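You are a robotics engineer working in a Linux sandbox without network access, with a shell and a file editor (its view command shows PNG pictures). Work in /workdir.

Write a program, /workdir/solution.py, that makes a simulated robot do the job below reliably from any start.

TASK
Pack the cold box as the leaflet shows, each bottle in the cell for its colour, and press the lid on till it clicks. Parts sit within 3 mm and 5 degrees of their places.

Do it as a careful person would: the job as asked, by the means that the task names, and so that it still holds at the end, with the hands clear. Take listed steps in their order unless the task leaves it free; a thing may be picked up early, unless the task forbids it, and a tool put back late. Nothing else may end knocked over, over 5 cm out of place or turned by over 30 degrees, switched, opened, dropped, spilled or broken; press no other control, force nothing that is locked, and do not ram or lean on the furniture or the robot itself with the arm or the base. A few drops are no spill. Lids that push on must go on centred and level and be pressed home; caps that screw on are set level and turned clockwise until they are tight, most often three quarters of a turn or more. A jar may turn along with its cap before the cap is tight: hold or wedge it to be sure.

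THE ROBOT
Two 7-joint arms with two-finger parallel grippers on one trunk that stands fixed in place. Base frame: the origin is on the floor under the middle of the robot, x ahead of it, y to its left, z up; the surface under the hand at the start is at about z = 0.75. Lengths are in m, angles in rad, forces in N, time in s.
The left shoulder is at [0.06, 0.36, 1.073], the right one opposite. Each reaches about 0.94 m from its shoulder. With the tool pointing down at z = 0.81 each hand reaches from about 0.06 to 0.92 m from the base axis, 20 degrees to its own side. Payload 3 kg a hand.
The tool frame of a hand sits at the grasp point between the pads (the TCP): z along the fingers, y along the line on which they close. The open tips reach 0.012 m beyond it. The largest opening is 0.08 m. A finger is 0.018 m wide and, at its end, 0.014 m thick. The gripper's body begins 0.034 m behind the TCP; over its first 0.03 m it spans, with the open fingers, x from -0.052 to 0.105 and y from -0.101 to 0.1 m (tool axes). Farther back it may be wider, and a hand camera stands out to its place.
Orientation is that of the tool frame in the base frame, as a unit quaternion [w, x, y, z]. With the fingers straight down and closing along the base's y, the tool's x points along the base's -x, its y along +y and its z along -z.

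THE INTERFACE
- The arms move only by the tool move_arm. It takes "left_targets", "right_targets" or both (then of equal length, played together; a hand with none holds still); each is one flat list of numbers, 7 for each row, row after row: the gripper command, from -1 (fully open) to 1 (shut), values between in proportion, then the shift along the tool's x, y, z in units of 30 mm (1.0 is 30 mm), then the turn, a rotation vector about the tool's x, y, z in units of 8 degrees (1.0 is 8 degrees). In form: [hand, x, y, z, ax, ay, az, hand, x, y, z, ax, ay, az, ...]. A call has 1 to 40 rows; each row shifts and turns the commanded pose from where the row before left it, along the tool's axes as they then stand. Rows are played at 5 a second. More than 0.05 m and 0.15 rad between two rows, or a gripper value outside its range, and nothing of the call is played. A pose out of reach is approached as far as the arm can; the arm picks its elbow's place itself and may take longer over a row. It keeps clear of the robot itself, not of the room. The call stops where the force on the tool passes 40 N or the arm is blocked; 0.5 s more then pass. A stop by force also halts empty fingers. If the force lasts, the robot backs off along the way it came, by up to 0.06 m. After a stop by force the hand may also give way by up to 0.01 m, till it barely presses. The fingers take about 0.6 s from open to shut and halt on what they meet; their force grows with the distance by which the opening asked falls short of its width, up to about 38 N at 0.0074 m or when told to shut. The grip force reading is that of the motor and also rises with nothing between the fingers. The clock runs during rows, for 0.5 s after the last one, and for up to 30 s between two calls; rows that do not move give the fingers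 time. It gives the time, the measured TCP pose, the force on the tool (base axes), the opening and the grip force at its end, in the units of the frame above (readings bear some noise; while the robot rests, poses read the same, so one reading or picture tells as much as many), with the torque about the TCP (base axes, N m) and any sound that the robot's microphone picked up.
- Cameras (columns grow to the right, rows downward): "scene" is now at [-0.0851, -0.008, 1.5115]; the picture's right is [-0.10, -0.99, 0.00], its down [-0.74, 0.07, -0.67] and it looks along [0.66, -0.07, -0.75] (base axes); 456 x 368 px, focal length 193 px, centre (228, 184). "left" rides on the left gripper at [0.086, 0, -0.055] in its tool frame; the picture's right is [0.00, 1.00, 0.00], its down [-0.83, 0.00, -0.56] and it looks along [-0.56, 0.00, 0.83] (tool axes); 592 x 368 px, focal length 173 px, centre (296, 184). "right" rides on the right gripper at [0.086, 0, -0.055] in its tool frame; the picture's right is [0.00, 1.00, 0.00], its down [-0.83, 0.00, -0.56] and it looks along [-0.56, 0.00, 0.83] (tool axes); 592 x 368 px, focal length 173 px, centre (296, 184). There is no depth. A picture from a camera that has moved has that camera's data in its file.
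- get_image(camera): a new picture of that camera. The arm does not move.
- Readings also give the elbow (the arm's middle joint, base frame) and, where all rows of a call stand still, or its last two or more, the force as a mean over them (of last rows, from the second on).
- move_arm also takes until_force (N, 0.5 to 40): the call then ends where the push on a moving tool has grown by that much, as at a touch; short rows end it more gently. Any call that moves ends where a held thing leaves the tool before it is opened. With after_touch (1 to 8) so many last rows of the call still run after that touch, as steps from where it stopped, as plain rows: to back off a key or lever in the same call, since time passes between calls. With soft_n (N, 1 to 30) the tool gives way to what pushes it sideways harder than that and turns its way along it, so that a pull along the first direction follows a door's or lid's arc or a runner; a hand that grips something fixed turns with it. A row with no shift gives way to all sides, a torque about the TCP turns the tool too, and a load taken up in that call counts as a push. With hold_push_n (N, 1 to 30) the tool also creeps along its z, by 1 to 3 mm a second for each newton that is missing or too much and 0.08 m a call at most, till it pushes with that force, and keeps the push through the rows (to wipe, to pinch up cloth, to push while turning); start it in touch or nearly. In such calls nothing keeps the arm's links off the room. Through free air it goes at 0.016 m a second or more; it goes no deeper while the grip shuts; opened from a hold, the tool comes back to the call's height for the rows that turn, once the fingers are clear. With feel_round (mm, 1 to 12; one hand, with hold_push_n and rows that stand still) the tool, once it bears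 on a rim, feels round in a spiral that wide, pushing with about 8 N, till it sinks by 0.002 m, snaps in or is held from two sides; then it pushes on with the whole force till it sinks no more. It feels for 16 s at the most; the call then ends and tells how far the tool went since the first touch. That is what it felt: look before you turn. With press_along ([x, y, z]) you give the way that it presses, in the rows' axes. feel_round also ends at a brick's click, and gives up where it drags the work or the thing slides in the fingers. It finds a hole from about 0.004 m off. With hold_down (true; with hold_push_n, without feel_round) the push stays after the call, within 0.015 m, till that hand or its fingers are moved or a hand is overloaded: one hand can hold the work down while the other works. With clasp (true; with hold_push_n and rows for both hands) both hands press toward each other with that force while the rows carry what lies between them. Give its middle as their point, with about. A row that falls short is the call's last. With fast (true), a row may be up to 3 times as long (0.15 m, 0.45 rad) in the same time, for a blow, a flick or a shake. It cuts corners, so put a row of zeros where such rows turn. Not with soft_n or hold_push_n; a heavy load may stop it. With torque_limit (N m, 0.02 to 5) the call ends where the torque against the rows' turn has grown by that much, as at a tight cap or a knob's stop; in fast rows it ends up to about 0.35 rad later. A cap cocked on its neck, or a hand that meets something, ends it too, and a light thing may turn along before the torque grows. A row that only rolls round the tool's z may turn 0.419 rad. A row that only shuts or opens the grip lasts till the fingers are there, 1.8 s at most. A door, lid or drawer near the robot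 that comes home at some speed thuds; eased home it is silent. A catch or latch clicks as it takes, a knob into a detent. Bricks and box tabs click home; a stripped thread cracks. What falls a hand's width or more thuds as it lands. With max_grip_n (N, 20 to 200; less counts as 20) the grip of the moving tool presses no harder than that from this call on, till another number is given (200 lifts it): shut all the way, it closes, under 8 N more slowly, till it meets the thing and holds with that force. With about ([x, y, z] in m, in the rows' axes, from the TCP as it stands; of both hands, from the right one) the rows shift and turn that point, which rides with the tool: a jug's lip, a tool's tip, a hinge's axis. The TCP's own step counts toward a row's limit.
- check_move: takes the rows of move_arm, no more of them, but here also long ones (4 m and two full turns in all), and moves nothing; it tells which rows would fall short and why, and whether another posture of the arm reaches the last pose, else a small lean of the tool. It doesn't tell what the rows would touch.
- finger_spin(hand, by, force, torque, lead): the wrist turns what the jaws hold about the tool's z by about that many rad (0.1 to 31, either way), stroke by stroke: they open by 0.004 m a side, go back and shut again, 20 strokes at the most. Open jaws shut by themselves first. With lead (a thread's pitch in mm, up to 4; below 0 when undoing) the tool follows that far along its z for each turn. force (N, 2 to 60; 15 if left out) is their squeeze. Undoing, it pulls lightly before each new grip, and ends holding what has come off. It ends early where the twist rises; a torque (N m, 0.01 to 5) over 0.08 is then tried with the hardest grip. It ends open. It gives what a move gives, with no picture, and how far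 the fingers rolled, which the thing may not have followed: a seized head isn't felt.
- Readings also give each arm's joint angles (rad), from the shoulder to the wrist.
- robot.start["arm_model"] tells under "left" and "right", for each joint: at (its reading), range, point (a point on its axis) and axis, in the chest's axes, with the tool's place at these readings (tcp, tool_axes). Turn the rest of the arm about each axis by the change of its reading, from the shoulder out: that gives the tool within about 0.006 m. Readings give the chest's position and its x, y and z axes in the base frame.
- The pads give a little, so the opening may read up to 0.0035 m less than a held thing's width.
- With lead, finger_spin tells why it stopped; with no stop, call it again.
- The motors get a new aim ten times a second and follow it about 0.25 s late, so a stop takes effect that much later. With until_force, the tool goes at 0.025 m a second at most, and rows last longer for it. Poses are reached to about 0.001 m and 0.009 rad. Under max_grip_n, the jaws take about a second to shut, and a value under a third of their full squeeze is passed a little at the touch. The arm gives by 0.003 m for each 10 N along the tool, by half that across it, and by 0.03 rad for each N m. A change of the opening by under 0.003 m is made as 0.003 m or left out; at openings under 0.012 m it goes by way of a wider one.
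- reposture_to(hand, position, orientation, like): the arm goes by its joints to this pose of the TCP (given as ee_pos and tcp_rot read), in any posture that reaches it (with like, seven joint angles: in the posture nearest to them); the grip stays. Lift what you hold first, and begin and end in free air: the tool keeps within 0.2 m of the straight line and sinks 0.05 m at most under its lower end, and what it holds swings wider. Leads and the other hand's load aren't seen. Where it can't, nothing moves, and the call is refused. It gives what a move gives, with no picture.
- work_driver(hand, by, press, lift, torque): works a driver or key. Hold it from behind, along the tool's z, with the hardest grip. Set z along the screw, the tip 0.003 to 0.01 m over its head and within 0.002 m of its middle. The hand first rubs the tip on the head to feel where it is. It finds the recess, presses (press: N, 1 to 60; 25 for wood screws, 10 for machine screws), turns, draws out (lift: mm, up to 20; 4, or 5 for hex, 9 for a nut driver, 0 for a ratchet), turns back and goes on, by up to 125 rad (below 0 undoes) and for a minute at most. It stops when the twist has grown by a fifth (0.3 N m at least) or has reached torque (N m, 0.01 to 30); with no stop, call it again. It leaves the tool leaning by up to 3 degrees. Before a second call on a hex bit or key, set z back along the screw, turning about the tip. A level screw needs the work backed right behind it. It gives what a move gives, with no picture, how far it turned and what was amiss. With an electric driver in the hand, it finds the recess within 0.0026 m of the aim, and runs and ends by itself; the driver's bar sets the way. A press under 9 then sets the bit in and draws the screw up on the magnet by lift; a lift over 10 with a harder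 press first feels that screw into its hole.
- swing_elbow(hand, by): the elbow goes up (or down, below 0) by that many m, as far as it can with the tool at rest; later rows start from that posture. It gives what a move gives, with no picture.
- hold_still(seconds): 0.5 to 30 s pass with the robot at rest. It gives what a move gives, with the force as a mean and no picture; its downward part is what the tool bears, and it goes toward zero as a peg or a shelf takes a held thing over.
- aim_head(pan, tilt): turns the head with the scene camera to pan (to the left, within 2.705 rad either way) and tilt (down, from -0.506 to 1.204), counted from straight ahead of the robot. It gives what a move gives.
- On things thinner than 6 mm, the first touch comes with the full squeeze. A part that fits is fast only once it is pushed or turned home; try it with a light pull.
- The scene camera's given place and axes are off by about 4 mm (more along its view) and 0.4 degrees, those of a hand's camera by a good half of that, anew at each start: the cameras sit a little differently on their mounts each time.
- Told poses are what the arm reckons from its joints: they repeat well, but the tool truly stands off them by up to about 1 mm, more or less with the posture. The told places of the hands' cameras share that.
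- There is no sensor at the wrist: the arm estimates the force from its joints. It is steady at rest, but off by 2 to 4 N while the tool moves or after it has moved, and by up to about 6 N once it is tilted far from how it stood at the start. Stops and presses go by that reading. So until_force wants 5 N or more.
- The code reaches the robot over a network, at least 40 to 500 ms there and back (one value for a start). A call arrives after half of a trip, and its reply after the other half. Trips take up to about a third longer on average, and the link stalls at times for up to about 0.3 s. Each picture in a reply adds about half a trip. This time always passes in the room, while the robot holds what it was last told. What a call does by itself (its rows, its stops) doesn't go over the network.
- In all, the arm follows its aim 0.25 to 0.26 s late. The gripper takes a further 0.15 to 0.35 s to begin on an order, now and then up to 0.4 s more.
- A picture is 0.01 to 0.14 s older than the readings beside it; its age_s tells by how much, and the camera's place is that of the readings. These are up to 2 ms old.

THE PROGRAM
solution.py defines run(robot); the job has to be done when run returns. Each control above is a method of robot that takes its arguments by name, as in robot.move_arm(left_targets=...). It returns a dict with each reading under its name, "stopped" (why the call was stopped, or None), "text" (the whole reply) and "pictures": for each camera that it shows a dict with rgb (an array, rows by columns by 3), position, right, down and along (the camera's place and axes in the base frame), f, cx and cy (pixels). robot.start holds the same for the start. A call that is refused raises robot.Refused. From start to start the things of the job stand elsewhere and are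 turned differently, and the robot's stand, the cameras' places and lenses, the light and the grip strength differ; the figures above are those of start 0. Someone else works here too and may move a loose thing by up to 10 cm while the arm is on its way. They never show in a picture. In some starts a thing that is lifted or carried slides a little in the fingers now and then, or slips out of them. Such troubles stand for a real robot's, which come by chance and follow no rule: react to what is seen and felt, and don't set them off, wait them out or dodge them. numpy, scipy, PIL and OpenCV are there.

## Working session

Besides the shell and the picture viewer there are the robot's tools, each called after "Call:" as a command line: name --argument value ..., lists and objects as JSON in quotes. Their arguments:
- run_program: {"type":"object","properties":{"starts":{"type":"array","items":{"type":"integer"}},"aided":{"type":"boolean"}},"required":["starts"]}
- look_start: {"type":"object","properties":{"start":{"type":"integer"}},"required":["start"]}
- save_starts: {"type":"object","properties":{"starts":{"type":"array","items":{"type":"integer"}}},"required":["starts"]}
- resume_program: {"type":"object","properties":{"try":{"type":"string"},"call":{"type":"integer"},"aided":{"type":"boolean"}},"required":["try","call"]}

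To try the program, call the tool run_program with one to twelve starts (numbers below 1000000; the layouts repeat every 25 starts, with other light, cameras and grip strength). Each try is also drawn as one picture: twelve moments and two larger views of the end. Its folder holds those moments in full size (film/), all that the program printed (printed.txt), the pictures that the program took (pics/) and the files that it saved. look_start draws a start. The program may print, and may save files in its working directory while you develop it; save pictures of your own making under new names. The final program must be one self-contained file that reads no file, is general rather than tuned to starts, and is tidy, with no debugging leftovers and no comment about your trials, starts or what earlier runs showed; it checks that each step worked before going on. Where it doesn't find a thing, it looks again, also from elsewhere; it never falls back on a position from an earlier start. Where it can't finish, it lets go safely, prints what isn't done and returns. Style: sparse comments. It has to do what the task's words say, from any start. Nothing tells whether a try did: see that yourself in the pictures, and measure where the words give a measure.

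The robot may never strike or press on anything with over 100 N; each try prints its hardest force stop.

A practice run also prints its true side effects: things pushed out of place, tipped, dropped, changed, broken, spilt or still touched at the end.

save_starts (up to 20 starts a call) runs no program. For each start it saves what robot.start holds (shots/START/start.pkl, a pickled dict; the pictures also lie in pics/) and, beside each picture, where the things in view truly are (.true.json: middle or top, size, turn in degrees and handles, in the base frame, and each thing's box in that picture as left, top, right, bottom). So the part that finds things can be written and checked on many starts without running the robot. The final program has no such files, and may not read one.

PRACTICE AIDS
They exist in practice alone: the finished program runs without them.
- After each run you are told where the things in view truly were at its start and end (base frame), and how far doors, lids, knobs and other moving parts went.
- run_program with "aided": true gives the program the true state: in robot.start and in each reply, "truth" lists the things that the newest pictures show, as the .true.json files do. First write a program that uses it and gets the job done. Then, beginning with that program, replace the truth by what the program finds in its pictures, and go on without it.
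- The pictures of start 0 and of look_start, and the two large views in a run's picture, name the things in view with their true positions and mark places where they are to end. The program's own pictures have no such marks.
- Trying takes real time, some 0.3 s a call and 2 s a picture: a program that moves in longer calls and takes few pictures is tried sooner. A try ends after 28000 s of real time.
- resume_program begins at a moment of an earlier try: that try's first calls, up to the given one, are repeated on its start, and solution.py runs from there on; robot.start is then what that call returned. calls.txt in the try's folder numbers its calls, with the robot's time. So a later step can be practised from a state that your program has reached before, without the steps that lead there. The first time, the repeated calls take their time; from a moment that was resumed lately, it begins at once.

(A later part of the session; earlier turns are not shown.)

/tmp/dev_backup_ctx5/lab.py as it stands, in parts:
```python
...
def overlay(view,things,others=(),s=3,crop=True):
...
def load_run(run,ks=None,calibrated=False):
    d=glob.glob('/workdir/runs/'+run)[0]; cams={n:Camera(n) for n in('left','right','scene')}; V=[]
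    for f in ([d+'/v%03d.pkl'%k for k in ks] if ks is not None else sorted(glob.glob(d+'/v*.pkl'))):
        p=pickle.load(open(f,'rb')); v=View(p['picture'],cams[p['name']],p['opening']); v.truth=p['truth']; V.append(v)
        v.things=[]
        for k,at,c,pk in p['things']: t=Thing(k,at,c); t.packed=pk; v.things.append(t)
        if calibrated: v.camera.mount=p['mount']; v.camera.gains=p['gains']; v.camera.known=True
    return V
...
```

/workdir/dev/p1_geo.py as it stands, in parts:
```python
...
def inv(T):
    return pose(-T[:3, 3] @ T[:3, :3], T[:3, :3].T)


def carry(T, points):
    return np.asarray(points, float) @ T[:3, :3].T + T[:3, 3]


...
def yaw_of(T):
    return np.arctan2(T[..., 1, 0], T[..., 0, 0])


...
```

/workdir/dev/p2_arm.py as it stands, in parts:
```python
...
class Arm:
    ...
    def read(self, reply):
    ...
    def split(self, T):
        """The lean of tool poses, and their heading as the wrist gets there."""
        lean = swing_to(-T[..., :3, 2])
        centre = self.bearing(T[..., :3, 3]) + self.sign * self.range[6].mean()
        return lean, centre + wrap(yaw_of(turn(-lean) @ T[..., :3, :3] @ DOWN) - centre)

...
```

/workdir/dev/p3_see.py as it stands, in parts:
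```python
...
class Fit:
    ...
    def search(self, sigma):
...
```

View /workdir/v/a.png

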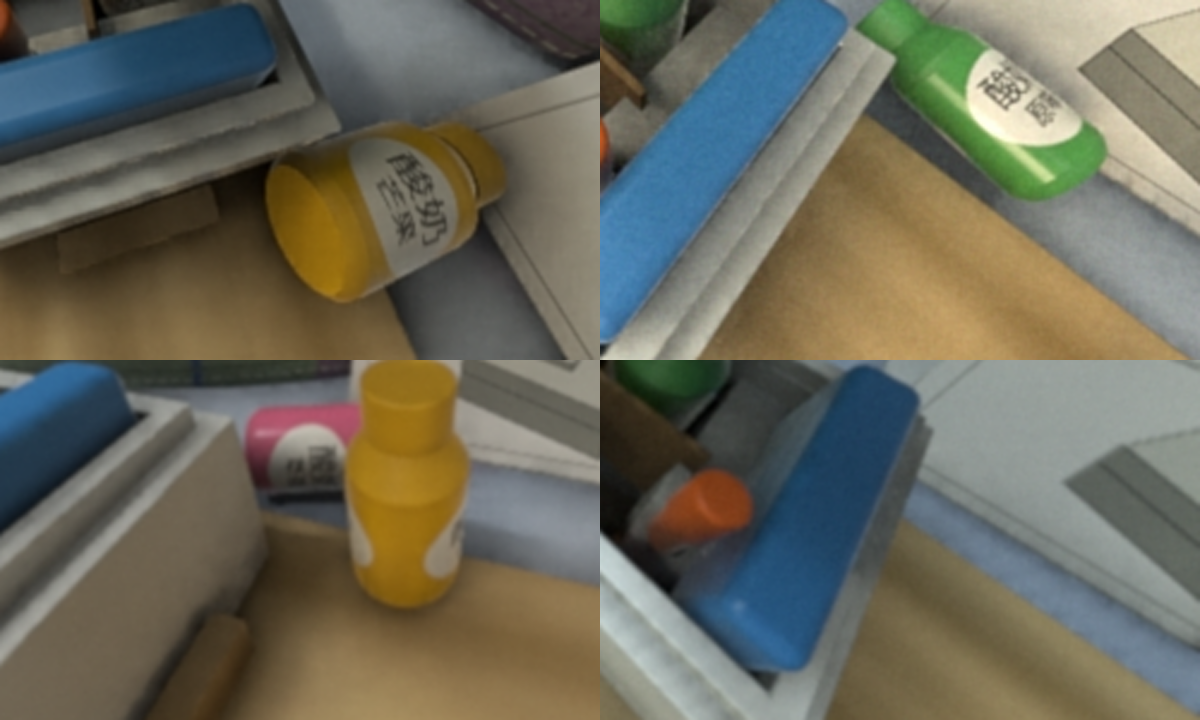

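```bash
cd /workdir/runs; tac 036_start61/log.txt | sed '/made-up/q' | tac | grep -v -E 'steady|true|gauge|still' | cut -c1-170 | head -14; cd ../dev; cat > t27.py <<'EOF'
from lab import *
import re
L=open('/workdir/runs/036_start61/log.txt').read().split('\n')
i=[j for j,l in enumerate(L) if 'fingers missed' in l][0]; k=int(re.search(r' v(\d+)',L[i])[1]); print(k)
V=load_run('036_start61',[k-3,k-2,k-1,k],True); th=V[-1].things; t=[x for x in th if x.kind=='lid'][0]; B=[x for x in th if x.kind=='board'][0]
for v in V: print([( (carry(inv(B.at),x['centre'])*1e3).round(),x['yaw'],x['tilt']) for x in v.truth if 'lid' in x['name']],np.degrees(yaw_of(t.at)))
cv2.imwrite('/workdir/v/a.png',np.hstack([overlay(v,[t],th,s=1,crop=False) for v in (V[0],V[2])]))
EOF
python t27.py
```

```text
922.8 #461 v126 TROUBLE the left hand did not get through (made-up: the held thing left the tool)
932.1 #469 v128 lid 0.795 [-288.4 -48.8 -9.3] 81
932.1 #469 v128 STAGE lid left [28.0 0.0 68.0] lean -48 skew 180 drop 0 cost 5.22 from [-288.4 -48.8 -9.3] tilt 0.439 to [-245.0 -160.0 0.0]
951.5 #473 v130 refit lid [67.8 53.8] 445 [-8.2 3.0 2.8 2.3 7.5 4.9] 74.7 102 1
951.5 #473 v130 TROUBLE the lid is not where it was
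959.7 #477 v132 lid 0.801 [-290.4 -80.8 -4.0] 81
959.7 #477 v132 STAGE lid left [15.0 0.0 68.0] lean -40 skew 180 drop 0 cost 3.71 from [-290.4 -80.8 -4.0] tilt 0.758 to [-280.0 -160.0 0.0]
976.3 #481 v134 refit lid [69.8 61.4] 468 [-7.3 3.0 2.2 18.2 0.7 0.1] 146 122 1
982.0 #484 v134 shut 0 17.7 [14.7 -0.6 68.3]
982.0 #484 v134 TROUBLE the fingers missed the lid
995.1 #492 v136 lid 0.733 [-285.4 -82.2 -2.8] 79.5
995.1 #492 v136 STAGE lid left [15.0 0.0 68.0] lean -40 skew 180 drop 0 cost 3.72 from [-285.4 -82.2 -2.8] tilt 1.63 to [-280.0 -160.0 0.0]
1011.7 #496 v138 refit lid [76.1 52.2] 506 [-3.0 3.9 2.3 33.9 -5.4 -1.1] 152 188 1
1011.7 #496 v138 TROUBLE the lid is not where it was
134
[(array([-284.,  -82.,   36.]), -54.0, 180)] -53.91485268241133
[(array([-284.,  -82.,   36.]), -54.0, 180)] -53.91485268241133
[(array([-284.,  -82.,   36.]), -54.0, 180)] -53.91485268241133
[(array([-284.,  -82.,   36.]), -54.0, 180)] -53.91485268241133
```

```bash
cd /workdir/dev; ls; wc -l p[0-9]_*.py; cat build.sh; ls ../runs | tail -20
```

```text
base0.py
build.sh
devhead.py
e1.py
e10.py
e11.py
e12.py
e2.py
e3.py
e4.py
e5.py
e6.py
e7.py
e8.py
e9.py
lab.py
lg.sh
m1.py
m2.py
meas.py
mont.py
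mv.py
p1_geo.py
p2_arm.py
p3_see.py
p4_move.py
p5_find.py
p6_bench.py
p7_hand.py
p8_job.py
slip.py
t0.py
t1.py
t10.py
t11.py
t12.py
t13.py
t14.py
t15.py
t16.py
t17.py
t18.py
t19.py
t2.py
t20.py
t21.py
t22.py
t23.py
t24.py
t25.py
t26.py
t27.py
t3.py
t4.py
t5.py
t6.py
t7.py
t8.py
t9.py
util.py
   351 p1_geo.py
   208 p2_arm.py
   275 p3_see.py
   256 p4_move.py
   307 p5_find.py
   223 p6_bench.py
   281 p7_hand.py
   224 p8_job.py
  2125 total
#!/bin/bash
# build.sh [extra files]: development build; build.sh final: tidy build
cd /workdir/dev
if [ "$1" = final ]; then cat p[0-9]_*.py | grep -v '#DEV$' | sed -e :a -e '/^\n*$/{$d;N;ba' -e '}' > ../solution.py; else cat p[0-9]_*.py devhead.py "$@" > ../solution.py; fi
python -m py_compile ../solution.py && rm -rf ../__pycache__; wc -l ../solution.py
033_start32
033_start33
033_start34
033_start35
033_start36
033_start37
033_start38
033_start39
034_start33
035_start33
036_start50
036_start51
036_start52
036_start54
036_start55
036_start56
036_start57
036_start60
036_start61
036_start62
```

```bash
cd /workdir/dev; cat p1_geo.py p2_arm.py
```

```text
"""Packs the cold box as its leaflet shows and presses the lid on.

Every part is a small 3-D model that is fitted to the pictures. The box frame has its origin under
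the middle of the box, x toward the logger's end and y away from the parts' holders.
"""
import itertools
import re

import cv2
import numpy as np
from scipy.ndimage import gaussian_filter
from scipy.spatial.transform import Rotation

UP = np.array([0.0, 0.0, 1.0])
DOWN = np.diag([-1.0, 1.0, -1.0])


class Trouble(Exception):
    """A step didn't work."""


# ---------------------------------------------------------------- geometry

def turn(vector):
    return Rotation.from_rotvec(vector).as_matrix()


def turn_of(matrix):
    return Rotation.from_matrix(matrix).as_rotvec()


def pose(position=(0, 0, 0), axes=None):
    T = np.eye(4)
    T[:3, 3] = position
    if axes is not None:
        T[:3, :3] = axes
    return T


def flat(x, y, z=0.0, yaw=0.0):
    c, s = np.cos(yaw), np.sin(yaw)
    return np.array([[c, -s, 0, x], [s, c, 0, y], [0, 0, 1, z], [0, 0, 0, 1.0]])


def twist(six):
    return pose(six[:3], turn(six[3:]))


def untwist(T):
    return np.r_[T[:3, 3], turn_of(T[:3, :3])]


def inv(T):
    return pose(-T[:3, 3] @ T[:3, :3], T[:3, :3].T)


def carry(T, points):
    return np.asarray(points, float) @ T[:3, :3].T + T[:3, 3]


def shifted(T, by):
    return pose(T[:3, 3] + by, T[:3, :3])


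def raised(T, by):
    return shifted(T, by * UP)


def unit(v):
    return v / (np.linalg.norm(v, axis=-1, keepdims=True) + 1e-12)


def wrap(angle):
    return (angle + np.pi) % (2 * np.pi) - np.pi


def yaw_of(T):
    return np.arctan2(T[..., 1, 0], T[..., 0, 0])


def tilt_of(T):
    return np.arccos(np.clip(T[2, 2], -1, 1))


def swing_to(axis):
    """The shortest turn that takes the upward direction to this axis, as a rotation vector."""
    normal = np.cross(UP, axis)
    return unit(normal) * np.arctan2(np.linalg.norm(normal, axis=-1, keepdims=True), axis[..., 2:])


def tool_axes(heading, pitch=0.0):
    """Fingers down, the camera looking toward heading; pitch swings the fingertips that way."""
    return turn([0, 0, heading]) @ turn([0, -pitch, 0]) @ DOWN


# ---------------------------------------------------------------- shapes

SIDES = 12


def block(x0, x1, y0, y1, z0, z1):
    """A convex solid is a set of planes, (normal, -offset) in each row."""
    (x0, x1), (y0, y1) = sorted((x0, x1)), sorted((y0, y1))
    planes = [(1, 0, 0, -x1), (-1, 0, 0, x0), (0, 1, 0, -y1), (0, -1, 0, y0), (0, 0, 1, -z1), (0, 0, -1, z0)]
    return np.array(planes + planes[:1] * (SIDES - 4), float)


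def cone(r0, z0, r1, z1):
    a = np.arange(SIDES) * 2 * np.pi / SIDES
    slope = (r1 - r0) / (z1 - z0)
    side = np.c_[np.cos(a), np.sin(a), np.full(SIDES, -slope), np.full(SIDES, slope * z0 - r0)]
    return np.vstack([side / np.hypot(1, slope), [(0, 0, 1, -z1), (0, 0, -1, z0)]])


def outline(hx, hy, z):
    c = [(-hx, -hy, z), (hx, -hy, z), (hx, hy, z), (-hx, hy, z)]
    return [(c[i], c[(i + 1) % 4]) for i in range(4)]


def posts(hx, hy, z0, z1):
    return [((x, y, z0), (x, y, z1)) for x in (-hx, hx) for y in (-hy, hy)]


def ring(x, y, z, r, start=0.0, end=2 * np.pi, n=24):
    a = np.linspace(start, end, n + 1)
    p = np.c_[x + 1.004 * r * np.cos(a), y + 1.004 * r * np.sin(a), np.full(n + 1, z)]
    return list(zip(p[:-1], p[1:]))


def skin(x0, x1, y0, y1, z0, z1, step):
    """Points all over the faces of a block."""
    axes = [np.linspace(a, b, int(np.ceil(abs(b - a) / step)) + 1) for a, b in ((x0, x1), (y0, y1), (z0, z1))]
    grid = np.stack(np.meshgrid(*axes, indexing='ij'), -1)
    inner = np.zeros(grid.shape[:3], bool)
    inner[1:-1, 1:-1, 1:-1] = True
    return grid[~inner]


class Shape:
    """Edges to be found in pictures, solids that hide and obstruct, and points on the surface."""

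    greys = 1.0  # how much an edge in brightness counts beside one in colour
    fewest = 1  # the least number of points that are sought on a line
    stoutness = 0.0005  # how much stouter or slimmer than it is it may look

    def __init__(self, lines, solids, hull, shrink=0.0004):
        self.lines = np.array(lines, float).reshape(-1, 2, 3)
        self.solids = np.array(solids)
        self.hull = np.array(hull, float)
        self.shrink = shrink
        self.height = self.hull[:, 2].max()
        self.middle = (self.hull.min(0) + self.hull.max(0)) / 2
        self.radius = np.linalg.norm(self.hull - self.middle, axis=1).max()

    def edges(self, eye):
        return self.lines

    def outward(self, points):
        """The way in which each edge point moves when the thing looks stouter than it is."""
        return np.sign(points) * (0, 1, 0)


class Round(Shape):
    """A body of revolution, given as (radius, height) pairs from the foot up."""

    def __init__(self, profile, creases):
        self.sections = [(*a, *b) for a, b in zip(profile, profile[1:]) if b[1] > a[1]]
        self.profile, self.creases = profile, creases
        a = np.arange(12) * np.pi / 6
        hull = [(r * np.cos(t), r * np.sin(t), z) for r0, z0, r1, z1 in self.sections for t in a
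                for r, z in np.linspace((r0, z0), (r1, z1), int((z1 - z0) / 0.015) + 2)]
        super().__init__([], [cone(*s) for s in self.sections], hull, shrink=0.0012)

    def edges(self, eye):
        away, toward = np.hypot(*eye[:2]) + 1e-9, np.arctan2(eye[1], eye[0])
        lines = []
        for r0, z0, r1, z1 in self.sections:
            k = (r0 + (r1 - r0) * (eye[2] - z0) / (z1 - z0)) / away
            if abs(k) < 1 and z1 - z0 > 0.005:
                for a in (toward + np.arccos(k), toward - np.arccos(k)):
                    lines.append([(r * np.cos(a), r * np.sin(a), z) for r, z in ((r0, z0), (r1, z1))])
        for r, z in self.creases:
            lines += ring(0, 0, z, r, n=24 if r > 0.01 else 12)
        return np.array(lines, float)

    def outward(self, points):
        return unit(points * (1, 1, 0))


FLOOR, RIB, SHOULDER, RIM = 0.016, 0.060, 0.074, 0.084
TABLE, BOARD_THICK = 0.75, 0.009
HOLE = (0.086, -0.0268)
SLOT_X = 0.0247
CELL_X, CELL_Y = 0.051, 0.026
POCKET_X = 0.107
LID_BODY, LID_TOP = 0.050, 0.071


def box_shape():
    lines = outline(0.134, 0.0665, SHOULDER) + outline(0.126, 0.0585, RIM) + outline(0.118, 0.0505, RIM)
    lines += posts(0.134, 0.0665, 0.015, SHOULDER) + ring(*HOLE, RIB, 0.0066, n=12)
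    solids = [block(-0.134, 0.134, -0.0665, 0.0665, 0, FLOOR)]
    for s in (1, -1):
        lines.append(((s * 0.0962, -0.0505, RIB), (s * 0.0962, 0.0505, RIB)))
        for t in (0.002, -0.002):
            lines += [((s * 0.076, t, RIB), (s * 0.076, np.sign(t) * 0.0505, RIB)),
                      ((s * 0.076, t, RIB), (s * 0.0837, t, RIB)), ((s * 0.076, t, RIB), (s * 0.076, t, FLOOR))]
        solids += [block(s * 0.118, s * 0.134, -0.0665, 0.0665, 0, SHOULDER),
                   block(s * 0.118, s * 0.126, -0.0585, 0.0585, 0, RIM),
                   block(-0.134, 0.134, s * 0.0505, s * 0.0665, 0, SHOULDER),
                   block(-0.126, 0.126, s * 0.0505, s * 0.0585, 0, RIM),
                   block(s * 0.076, s * 0.0962, -0.0505, 0.0505, 0, RIB)]
    return Shape(lines, solids, skin(-0.134, 0.134, -0.0665, 0.0665, 0, RIM, 0.02))


def card_shape(half, slots):
    t, h = 0.0015, 0.056
    ends = [-half] + [x + d for x in slots for d in (-0.0048, 0.0048)] + [half]
    lines = posts(half, t, 0.003, h) + [((x, -t, z), (x, t, z)) for x in (-half, half) for z in (0, h)]
    for y in (-t, t):
        lines += [((a, y, h), (b, y, h)) for a, b in zip(ends[::2], ends[1::2])]
        lines += [((x + d, y, 0.030), (x + d, y, 0.052)) for x in slots for d in (-0.0018, 0.0018)]
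        lines += [((s * 0.006, y, 0), (s * half, y, 0)) for s in (-1, 1)]
    return Shape(lines, [block(-half, half, -t, t, 0, h)], skin(-half, half, -t, t, 0, h, 0.015), 0.0002)


class Rounded(Shape):
    """A shape with a bar on it whose edges are rounded, so that only its silhouette is sharp."""

    def __init__(self, half, foot, rounding, lines=(), solids=(), hull=()):
        x, y, z = half
        span = (-x, x, -y, y, foot, foot + 2 * z)
        super().__init__(lines, [block(*span), *solids], [*skin(*span, 0.02), *hull],
                         np.array([[0.65 * rounding]] + [[0.0004]] * len(solids)))
        self.core, self.centre, self.rounding = np.array(half) - rounding, (0, 0, foot + z), rounding

    def edges(self, eye):
        lines, eye = list(self.lines), eye - self.centre
        for along in range(3):
            i, j = (along + 1) % 3, (along + 2) % 3
            for signs in itertools.product((1, -1), repeat=2):
                corner = self.core[[i, j]] * signs
                d = eye[[i, j]] - corner
                spread = np.arccos(min(1, self.rounding / np.linalg.norm(d)))
                for a in np.arctan2(d[1], d[0]) + np.array([spread, -spread]):
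                    normal = np.array([np.cos(a), np.sin(a)])
                    if (normal * signs >= 0).all():
                        line = np.zeros((2, 3))
                        line[:, [i, j]] = corner + self.rounding * normal
                        line[:, along] = -self.core[along], self.core[along]
                        lines.append(line + self.centre)
        return np.array(lines).reshape(-1, 2, 3)


def lid_shape():
    x, y = 0.1342, 0.0666
    span = (-x, x, -y, y, 0, LID_BODY)
    lines = outline(x, y, 0) + outline(x, y, LID_BODY) + posts(x, y, 0, LID_BODY)
    return Rounded((0.045, 0.013, 0.013), LID_BODY - 0.0042, 0.003, lines, [block(*span)], skin(*span, 0.025))


SLANT = pose((0, 0, 0.138), turn([np.radians(55), 0, 0]))


def leaflet_shape():
    x, y = 0.21, 0.162
    sheet, foot = block(-x, x, -y, y, -0.02, 0) @ inv(SLANT), block(-x, x, 0.0, 0.1, 0, 0.12)
    return Shape(carry(SLANT, outline(x, y, 0)), [sheet, foot], carry(SLANT, skin(-x, x, -y, y, -0.02, 0, 0.1)))


# Holders on the packing board: the part that stands in it, and its place in the box frame.
HOLDERS = [('long divider', -0.030, -0.124, 0), ('short divider', -0.095, -0.180, 0),
           ('short divider', 0.035, -0.180, 0), ('ice pack', 0.235, -0.147, np.pi / 2),
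           ('ice pack', 0.315, -0.147, np.pi / 2), ('logger', 0.145, -0.137, 0)]
HOLDER_SIZE = {'long divider': (0.062, 0.012, 0.015), 'short divider': (0.040, 0.012, 0.015),
               'ice pack': (0.032, 0.018, 0.016), 'logger': (0.015, 0.015, 0.025)}
BOARD_SPAN = (-0.39, 0.39, -0.21, 0.086)


def board_shape():
    solids = [block(*BOARD_SPAN, -0.02, 0), block(-0.9, 0.7, -0.235, 0.6, -0.1, -BOARD_THICK),
              block(-0.145, 0.145, -0.035, 0.035, -0.01, 0.012), block(-0.05, 0.05, -0.078, 0.078, -0.01, 0.012)]
    for name, x, y, yaw in HOLDERS:
        hx, hy, h = HOLDER_SIZE[name]
        solids.append(block(-hx, hx, -hy, hy, -0.01, h) @ inv(flat(x, y, 0, yaw)))
    return Shape([], solids, skin(-0.9, 0.7, -0.25, 0.6, -0.1, 0.025, 1.0))


def zone(*span):
    """A space to keep out of: that of the goods behind the board, or of a parked arm about its shoulder."""
    return Shape([], [block(*span)], skin(*span, 1.0))


SHAPES = {
    'box': box_shape(), 'board': board_shape(), 'leaflet': leaflet_shape(),
    'backdrop': zone(-0.45, 0.13, 0.147, 0.5, -0.01, 0.75), 'arm': zone(-0.2, 0.5, -0.15, 0.15, -0.4, 0.5),
    'lid': lid_shape(), 'long divider': card_shape(0.0827, (-SLOT_X, SLOT_X)),
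    'short divider': card_shape(0.0493, ()), 'ice pack': Rounded((0.049, 0.010, 0.043), 0, 0.005),
    'logger': Round([(0.0056, 0), (0.0056, 0.061), (0.0073, 0.064), (0.0073, 0.088)], [(0.0073, 0.0876)]),
    'bottle': Round([(0.0185, 0), (0.0212, 0.003), (0.0212, 0.060), (0.0147, 0.073), (0.0147, 0.092)],
                    [(0.0185, 0), (0.0213, 0.060), (0.0147, 0.0733), (0.0147, 0.092)]),
}
SHAPES['ice pack'].greys, SHAPES['ice pack'].fewest = 0.1, 12
SHAPES['bottle'].greys = SHAPES['logger'].greys = 0.3
SHAPES['box'].stoutness = SHAPES['long divider'].stoutness = SHAPES['short divider'].stoutness = 0
TINTS = {'ice pack': 'blue', 'logger': 'orange'}


class Thing:
    def __init__(self, kind, at, colour=None):
        self.kind, self.at, self.colour = kind, at, TINTS.get(kind, colour)
        self.shape = SHAPES[kind]
        self.name = f'{colour} {kind}' if kind == 'bottle' else kind
        self.packed = self.restood = False

    def solids(self):
        return self.shape.solids @ inv(self.at)

    def middle(self):
        return carry(self.at, self.shape.middle)


def solid(things):
    return [t for t in things if t.kind != 'backdrop']


def gaps(points, things, radii=0.0):
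    """How far each point stays from the things, up to 0.05; below zero where it enters them."""
    least = np.full(len(points), 0.05) + radii
    for thing in things:
        near = np.linalg.norm(points - thing.middle(), axis=1) < thing.shape.radius + least
        if near.any():
            planes = thing.solids()
            least[near] = np.minimum(least[near], (planes[..., :3] @ points[near].T + planes[..., 3:]).max(1).min(0))
    return least - radii


def gap(points, things, radii=0.0):
    return gaps(points, things, radii).min()


def hidden(eye, points, solids, grown):
    """Which points a solid, grown by so much, hides from the eye."""
    start = solids[..., :3] @ eye + solids[..., 3] - grown
    rate = solids[..., :3] @ (points - eye).T
    rate[np.abs(rate) < 1e-12] = 1e-12
    t = -start[..., None] / rate
    enter, leave = np.where(rate < 0, t, 0).max(1), np.where(rate > 0, t, 1).min(1)
    return (np.maximum(enter, 0) < np.minimum(leave, 1)).any(0)


# ---------------------------------------------------------------- arms

EYE = pose((0.086, 0, -0.055), np.array([[0, 1, 0], [-0.8268, 0, -0.5624], [-0.5624, 0, 0.8268]]).T)
WIDE = 0.08
PARKED = 0.6
ROW_UNITS = np.repeat([0.03, np.radians(8)], 3)
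SCATTER = np.diag(np.repeat([0.001, 0.005], 3) ** 2)
PALM = np.vstack([skin(-0.021, 0.021, -0.101, 0.101, -0.050, -0.0345, 0.011),
                  skin(-0.032, 0.032, -0.104, 0.104, -0.125, -0.058, 0.023),
                  skin(-0.052, -0.03, -0.017, 0.017, -0.085, -0.041, 0.012),
                  skin(0.068, 0.105, -0.018, 0.018, -0.075, -0.036, 0.013),
                  skin(0.03, 0.07, -0.008, 0.008, -0.095, -0.062, 0.02)])
FINGER = np.array([(x, y, z) for z, w, y0, y1 in ((0.012, 0.009, 0.002, 0.014), (0.003, 0.009, 0, 0.015),
                                                  (-0.007, 0.0095, 0.002, 0.016), (-0.017, 0.0105, 0.008, 0.022),
                                                  (-0.027, 0.0105, 0.012, 0.027))
                   for x in (-w, 0, w) for y in (y0, (y0 + y1) / 2, y1)])


def hand_points(opening):
    finger = FINGER + (0, opening / 2, 0)
    return np.vstack([PALM, finger, finger * (1, -1, 1)])


def finger_solids(opening):
    w = opening / 2
    return np.array([block(-0.0105, 0.0105, s * (w + y0), s * (w + y1), z0, z1) for s in (1, -1)
                     for y0, y1, z0, z1 in ((0, 0.015, -0.012, 0.012), (0.005, 0.027, -0.04, -0.008))])


class Arm:
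    def __init__(self, robot, side):
        self.robot, self.side = robot, side
        self.sign = 1 if side == 'left' else -1
        start = robot.start
        model = start['arm_model'][side]
        chest = pose(start['chest position'], np.array(start['chest axes'], float).T)
        self.zero, self.range = np.array(model['at']), np.array(model['range'])
        self.points = carry(chest, model['point'])
        self.axes = unit(np.array(model['axis']) @ chest[:3, :3].T)
        self.tool = chest @ pose(model['tcp'], np.array(model['tool_axes']).T)
        self.shoulder = self.points[0]
        self.keep_out = Thing('arm', flat(*self.shoulder * (1, -1, 1), -PARKED * self.sign))
        self.shunned = []
        self.camera = Camera(side)
        self.heard = ''
        self.read(start)
        self.aim, self.doubt = self.at, SCATTER
        self.width = WIDE
        self.load = self.hold = self.origin = None
        self.parked = False

    def read(self, reply):
        w, x, y, z = reply[self.side + '_tcp_rot']
        self.at = pose(reply[self.side + '_ee_pos'], Rotation.from_quat([x, y, z, w]).as_matrix())
        self.joints = np.array(reply[self.side + '_joint angles'])
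        self.force = np.array(reply[self.side + '_ft_force'])
        self.opening = reply[self.side + '_opening']
        self.reply = reply
        self.heard += str(reply.get('heard', ''))

    def chain(self, q):
        """Tool axes and place, joint points and joint axes for rows of joint angles."""
        R, p = np.tile(np.eye(3), (len(q), 1, 1)), np.zeros((len(q), 3))
        points, axes = [], []
        for i in range(7):
            points.append(R @ self.points[i] + p)
            axes.append(R @ self.axes[i])
            R = R @ turn((q[:, i:i + 1] - self.zero[i]) * self.axes[i])
            p = points[-1] - R @ self.points[i]
        return R @ self.tool[:3, :3], R @ self.tool[:3, 3] + p, np.stack(points, 1), np.stack(axes, 1)

    def bearing(self, position):
        d = np.asarray(position) - self.shoulder
        return np.arctan2(d[..., 1], d[..., 0])

    def split(self, T):
        """The lean of tool poses, and their heading as the wrist gets there."""
        lean = swing_to(-T[..., :3, 2])
        centre = self.bearing(T[..., :3, 3]) + self.sign * self.range[6].mean()
        return lean, centre + wrap(yaw_of(turn(-lean) @ T[..., :3, :3] @ DOWN) - centre)

    def solve(self, poses):
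        """Joint angles for tool poses with the elbow up, and how awkward each is (inf: out of reach)."""
        poses = np.array(poses)
        bearing = self.bearing(poses[:, :3, 3])
        q = np.tile([0, 0.5, 0, 1.7, 0, 0.95, 0.0], (len(poses), 1))
        q[:, 0] = -self.sign * bearing
        q[:, 6] = self.sign * (self.split(poses)[1] - bearing)
        free = [0, 1, 3, 4, 5, 6]
        for _ in range(16):
            R, p, points, axes = self.chain(q)
            miss = np.c_[poses[:, :3, 3] - p, 0.3 * turn_of(poses[:, :3, :3] @ R.transpose(0, 2, 1))]
            J = np.concatenate([np.cross(axes, p[:, None] - points), 0.3 * axes], 2)[:, free]
            step = np.linalg.solve(J @ J.transpose(0, 2, 1) + 1e-4 * np.eye(6), J @ miss[..., None])[..., 0]
            q[:, free] += step / np.maximum(1, np.abs(step).max(1, keepdims=True) / 0.4)
            q[:, 3] = np.maximum(q[:, 3], 0.6)
        room = np.minimum(q - self.range[:, 0], self.range[:, 1] - q).min(1)
        cost = (4 * np.maximum(0, 1.1 - q[:, 3]) ** 2 + 6 * np.maximum(0, 0.5 - q[:, 5]) ** 2
                + 3 * np.maximum(0, 0.5 - room) ** 2 + 0.15 * q[:, 4] ** 2 + 0.03 * q[:, 6] ** 2)
        for T in self.shunned:
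            cost += 3 * (np.abs(poses - T)[:, :3] * (1, 1, 1, 5) < 0.35).all((1, 2))
        cost[(np.linalg.norm(miss, axis=1) > 0.0005) | (room < 0.04) | (q[:, 5] < 0.15)] = np.inf
        return q, cost

    def effort(self, poses):
        """How awkward each pose of an array is; fingers that point upward are ruled out."""
        costs = np.full(poses.shape[:-2], np.inf)
        downward = poses[..., 2, 2] < 0.05
        if downward.any():
            costs[downward] = self.solve(poses[downward])[1]
        return costs

    def links(self, q):
        """Balls that cover the forearm and the wrist, for rows of joint angles: middles and radii."""
        _, tip, points, axes = self.chain(q)
        elbow, wrist, flange = points[:, 3], points[:, 5], points[:, 6]
        balls = [(elbow + t * (wrist - elbow), 0.065) for t in (0, 0.25, 0.5, 0.75)]
        balls += [(wrist + t * axes[:, 5], 0.055) for t in (-0.06, 0, 0.06)]
        balls += [(flange + t * unit(flange - tip), 0.05) for t in (0.035, 0.08, 0.13)]
        return np.vstack([b[0] for b in balls]), np.repeat([b[1] for b in balls], len(q))

    def is_contorted(self):
        """Whether the joints have strayed far from the posture that solve() reckons with."""
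        q = self.solve([self.at])[0][0]
        planned, real = self.chain(np.array([q, self.joints]))[2][:, 3]
        return np.linalg.norm(planned - real) > 0.15 or np.abs(q - self.joints)[[2, 4]].max() > 1.3

    def straighten(self):
        x, y, z, w = Rotation.from_matrix(self.aim[:3, :3]).as_quat().tolist()
        try:
            self.read(self.robot.reposture_to(hand=self.side, position=self.aim[:3, 3].tolist(), orientation=[w, x, y, z],
                                              like=self.solve([self.aim])[0][0].tolist()))
        except self.robot.Refused:
            self.read(self.robot.swing_elbow(hand=self.side, by=0.3))
        self.aim, self.doubt = self.at, SCATTER
        dev('STRAIGHTENED', self.side, self.joints * 10)  #DEV

    def between(self, A, B, step=0.04, angle=0.13):
        """Poses from A (left out) to B, turning the way round that the wrist allows."""
        (lean0, heading0), (lean1, heading1) = self.split(A), self.split(B)
        swept = np.linalg.norm(lean1 - lean0) + abs(heading1 - heading0)
        n = int(max(1, np.ceil(np.linalg.norm(B[:3, 3] - A[:3, 3]) / step), np.ceil(swept / angle)))
        return [pose(A[:3, 3] + t * (B[:3, 3] - A[:3, 3]),
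                     turn(lean0 + t * (lean1 - lean0)) @ tool_axes(heading0 + t * (heading1 - heading0)))
                for t in np.arange(1, n + 1) / n]

    def play(self, poses, **options):
        """Leads the tool through the poses. Returns why it was stopped, or None."""
        grip = float(np.clip(1 - 2 * self.width / WIDE, -1, 1))
        for first in range(0, len(poses), 40):
            way = [self.aim, *poses[first:first + 40]]
            steps = [untwist(inv(A) @ B) / ROW_UNITS for A, B in zip(way, way[1:])]
            rows = [float(v) for step in steps for v in (grip, *step)]
            self.read(self.robot.move_arm(**{self.side + '_targets': rows}, **options))
            stopped = self.reply['stopped'] or ('out of reach' if 'out of reach' in self.reply['text'] else None)
            self.track(way, stopped or '', free=not options)
            if stopped or self.short_of(way[-1], 0.02):
                return stopped or 'fell short'
        return None

    def track(self, way, stopped, free):
        """Keeps account of the commanded pose, about which the measured one scatters.

        An error in its axes shows as a drift over a long way, so a Kalman filter follows both.
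        """
        row = re.search(r"row (\d+).*on the row's line", stopped)
        drift = np.eye(6)
        drift[:3, 3:] = np.cross(way[-1][:3, 3] - way[0][:3, 3], np.eye(3))
        self.doubt = drift @ self.doubt @ drift.T + 0.01 * SCATTER
        if row:
            A, B = way[int(row[1]) - 1:][:2]
            line = B[:3, 3] - A[:3, 3]
            share = np.clip(line @ (self.at[:3, 3] - A[:3, 3]) / (line @ line + 1e-12), 0, 1)
            self.aim = A @ twist(share * untwist(inv(A) @ B))
            self.doubt[:3, :3] += SCATTER[:3, :3]
        elif stopped or self.short_of(way[-1], 0.015):
            self.aim, self.doubt = self.at, SCATTER
        elif not free or np.allclose(way[0], way[-1]):
            self.aim = way[-1]
        else:
            dev_off(self, way[-1], untwist(inv(way[-1]) @ self.at), way[0])  #DEV
            miss = np.r_[self.at[:3, 3] - way[-1][:3, 3], turn_of(self.at[:3, :3] @ way[-1][:3, :3].T)]
            gain = self.doubt @ np.linalg.inv(self.doubt + SCATTER)
            error, self.doubt = gain @ miss, self.doubt - gain @ self.doubt
            self.aim = pose(way[-1][:3, 3] + error[:3], turn(error[3:]) @ way[-1][:3, :3])

    def move(self, *goals, step=0.04, **options):
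        poses = [self.aim]
        for goal in goals:
            poses += poses[1:][-1:] + self.between(poses[-1], goal, step)
        return self.play(poses[1:], **options)

    def feel(self, poses, firmer=0):
        """Plays the poses till the tool touches something. The force reads less surely when the tool is tilted."""
        return self.play(poses, until_force=float(11 - 5 * self.aim[2, 2] ** 2 + firmer))

    def short_of(self, T, slack=0.006):
        off = untwist(inv(T) @ self.at)
        return np.linalg.norm(off[:3]) > slack or np.linalg.norm(off[3:]) > 6 * slack

    def jaws(self, width):
        self.width = width
        self.play([self.aim] * 3)

    def rest(self):
        self.read(self.robot.hold_still(seconds=0.5))
```

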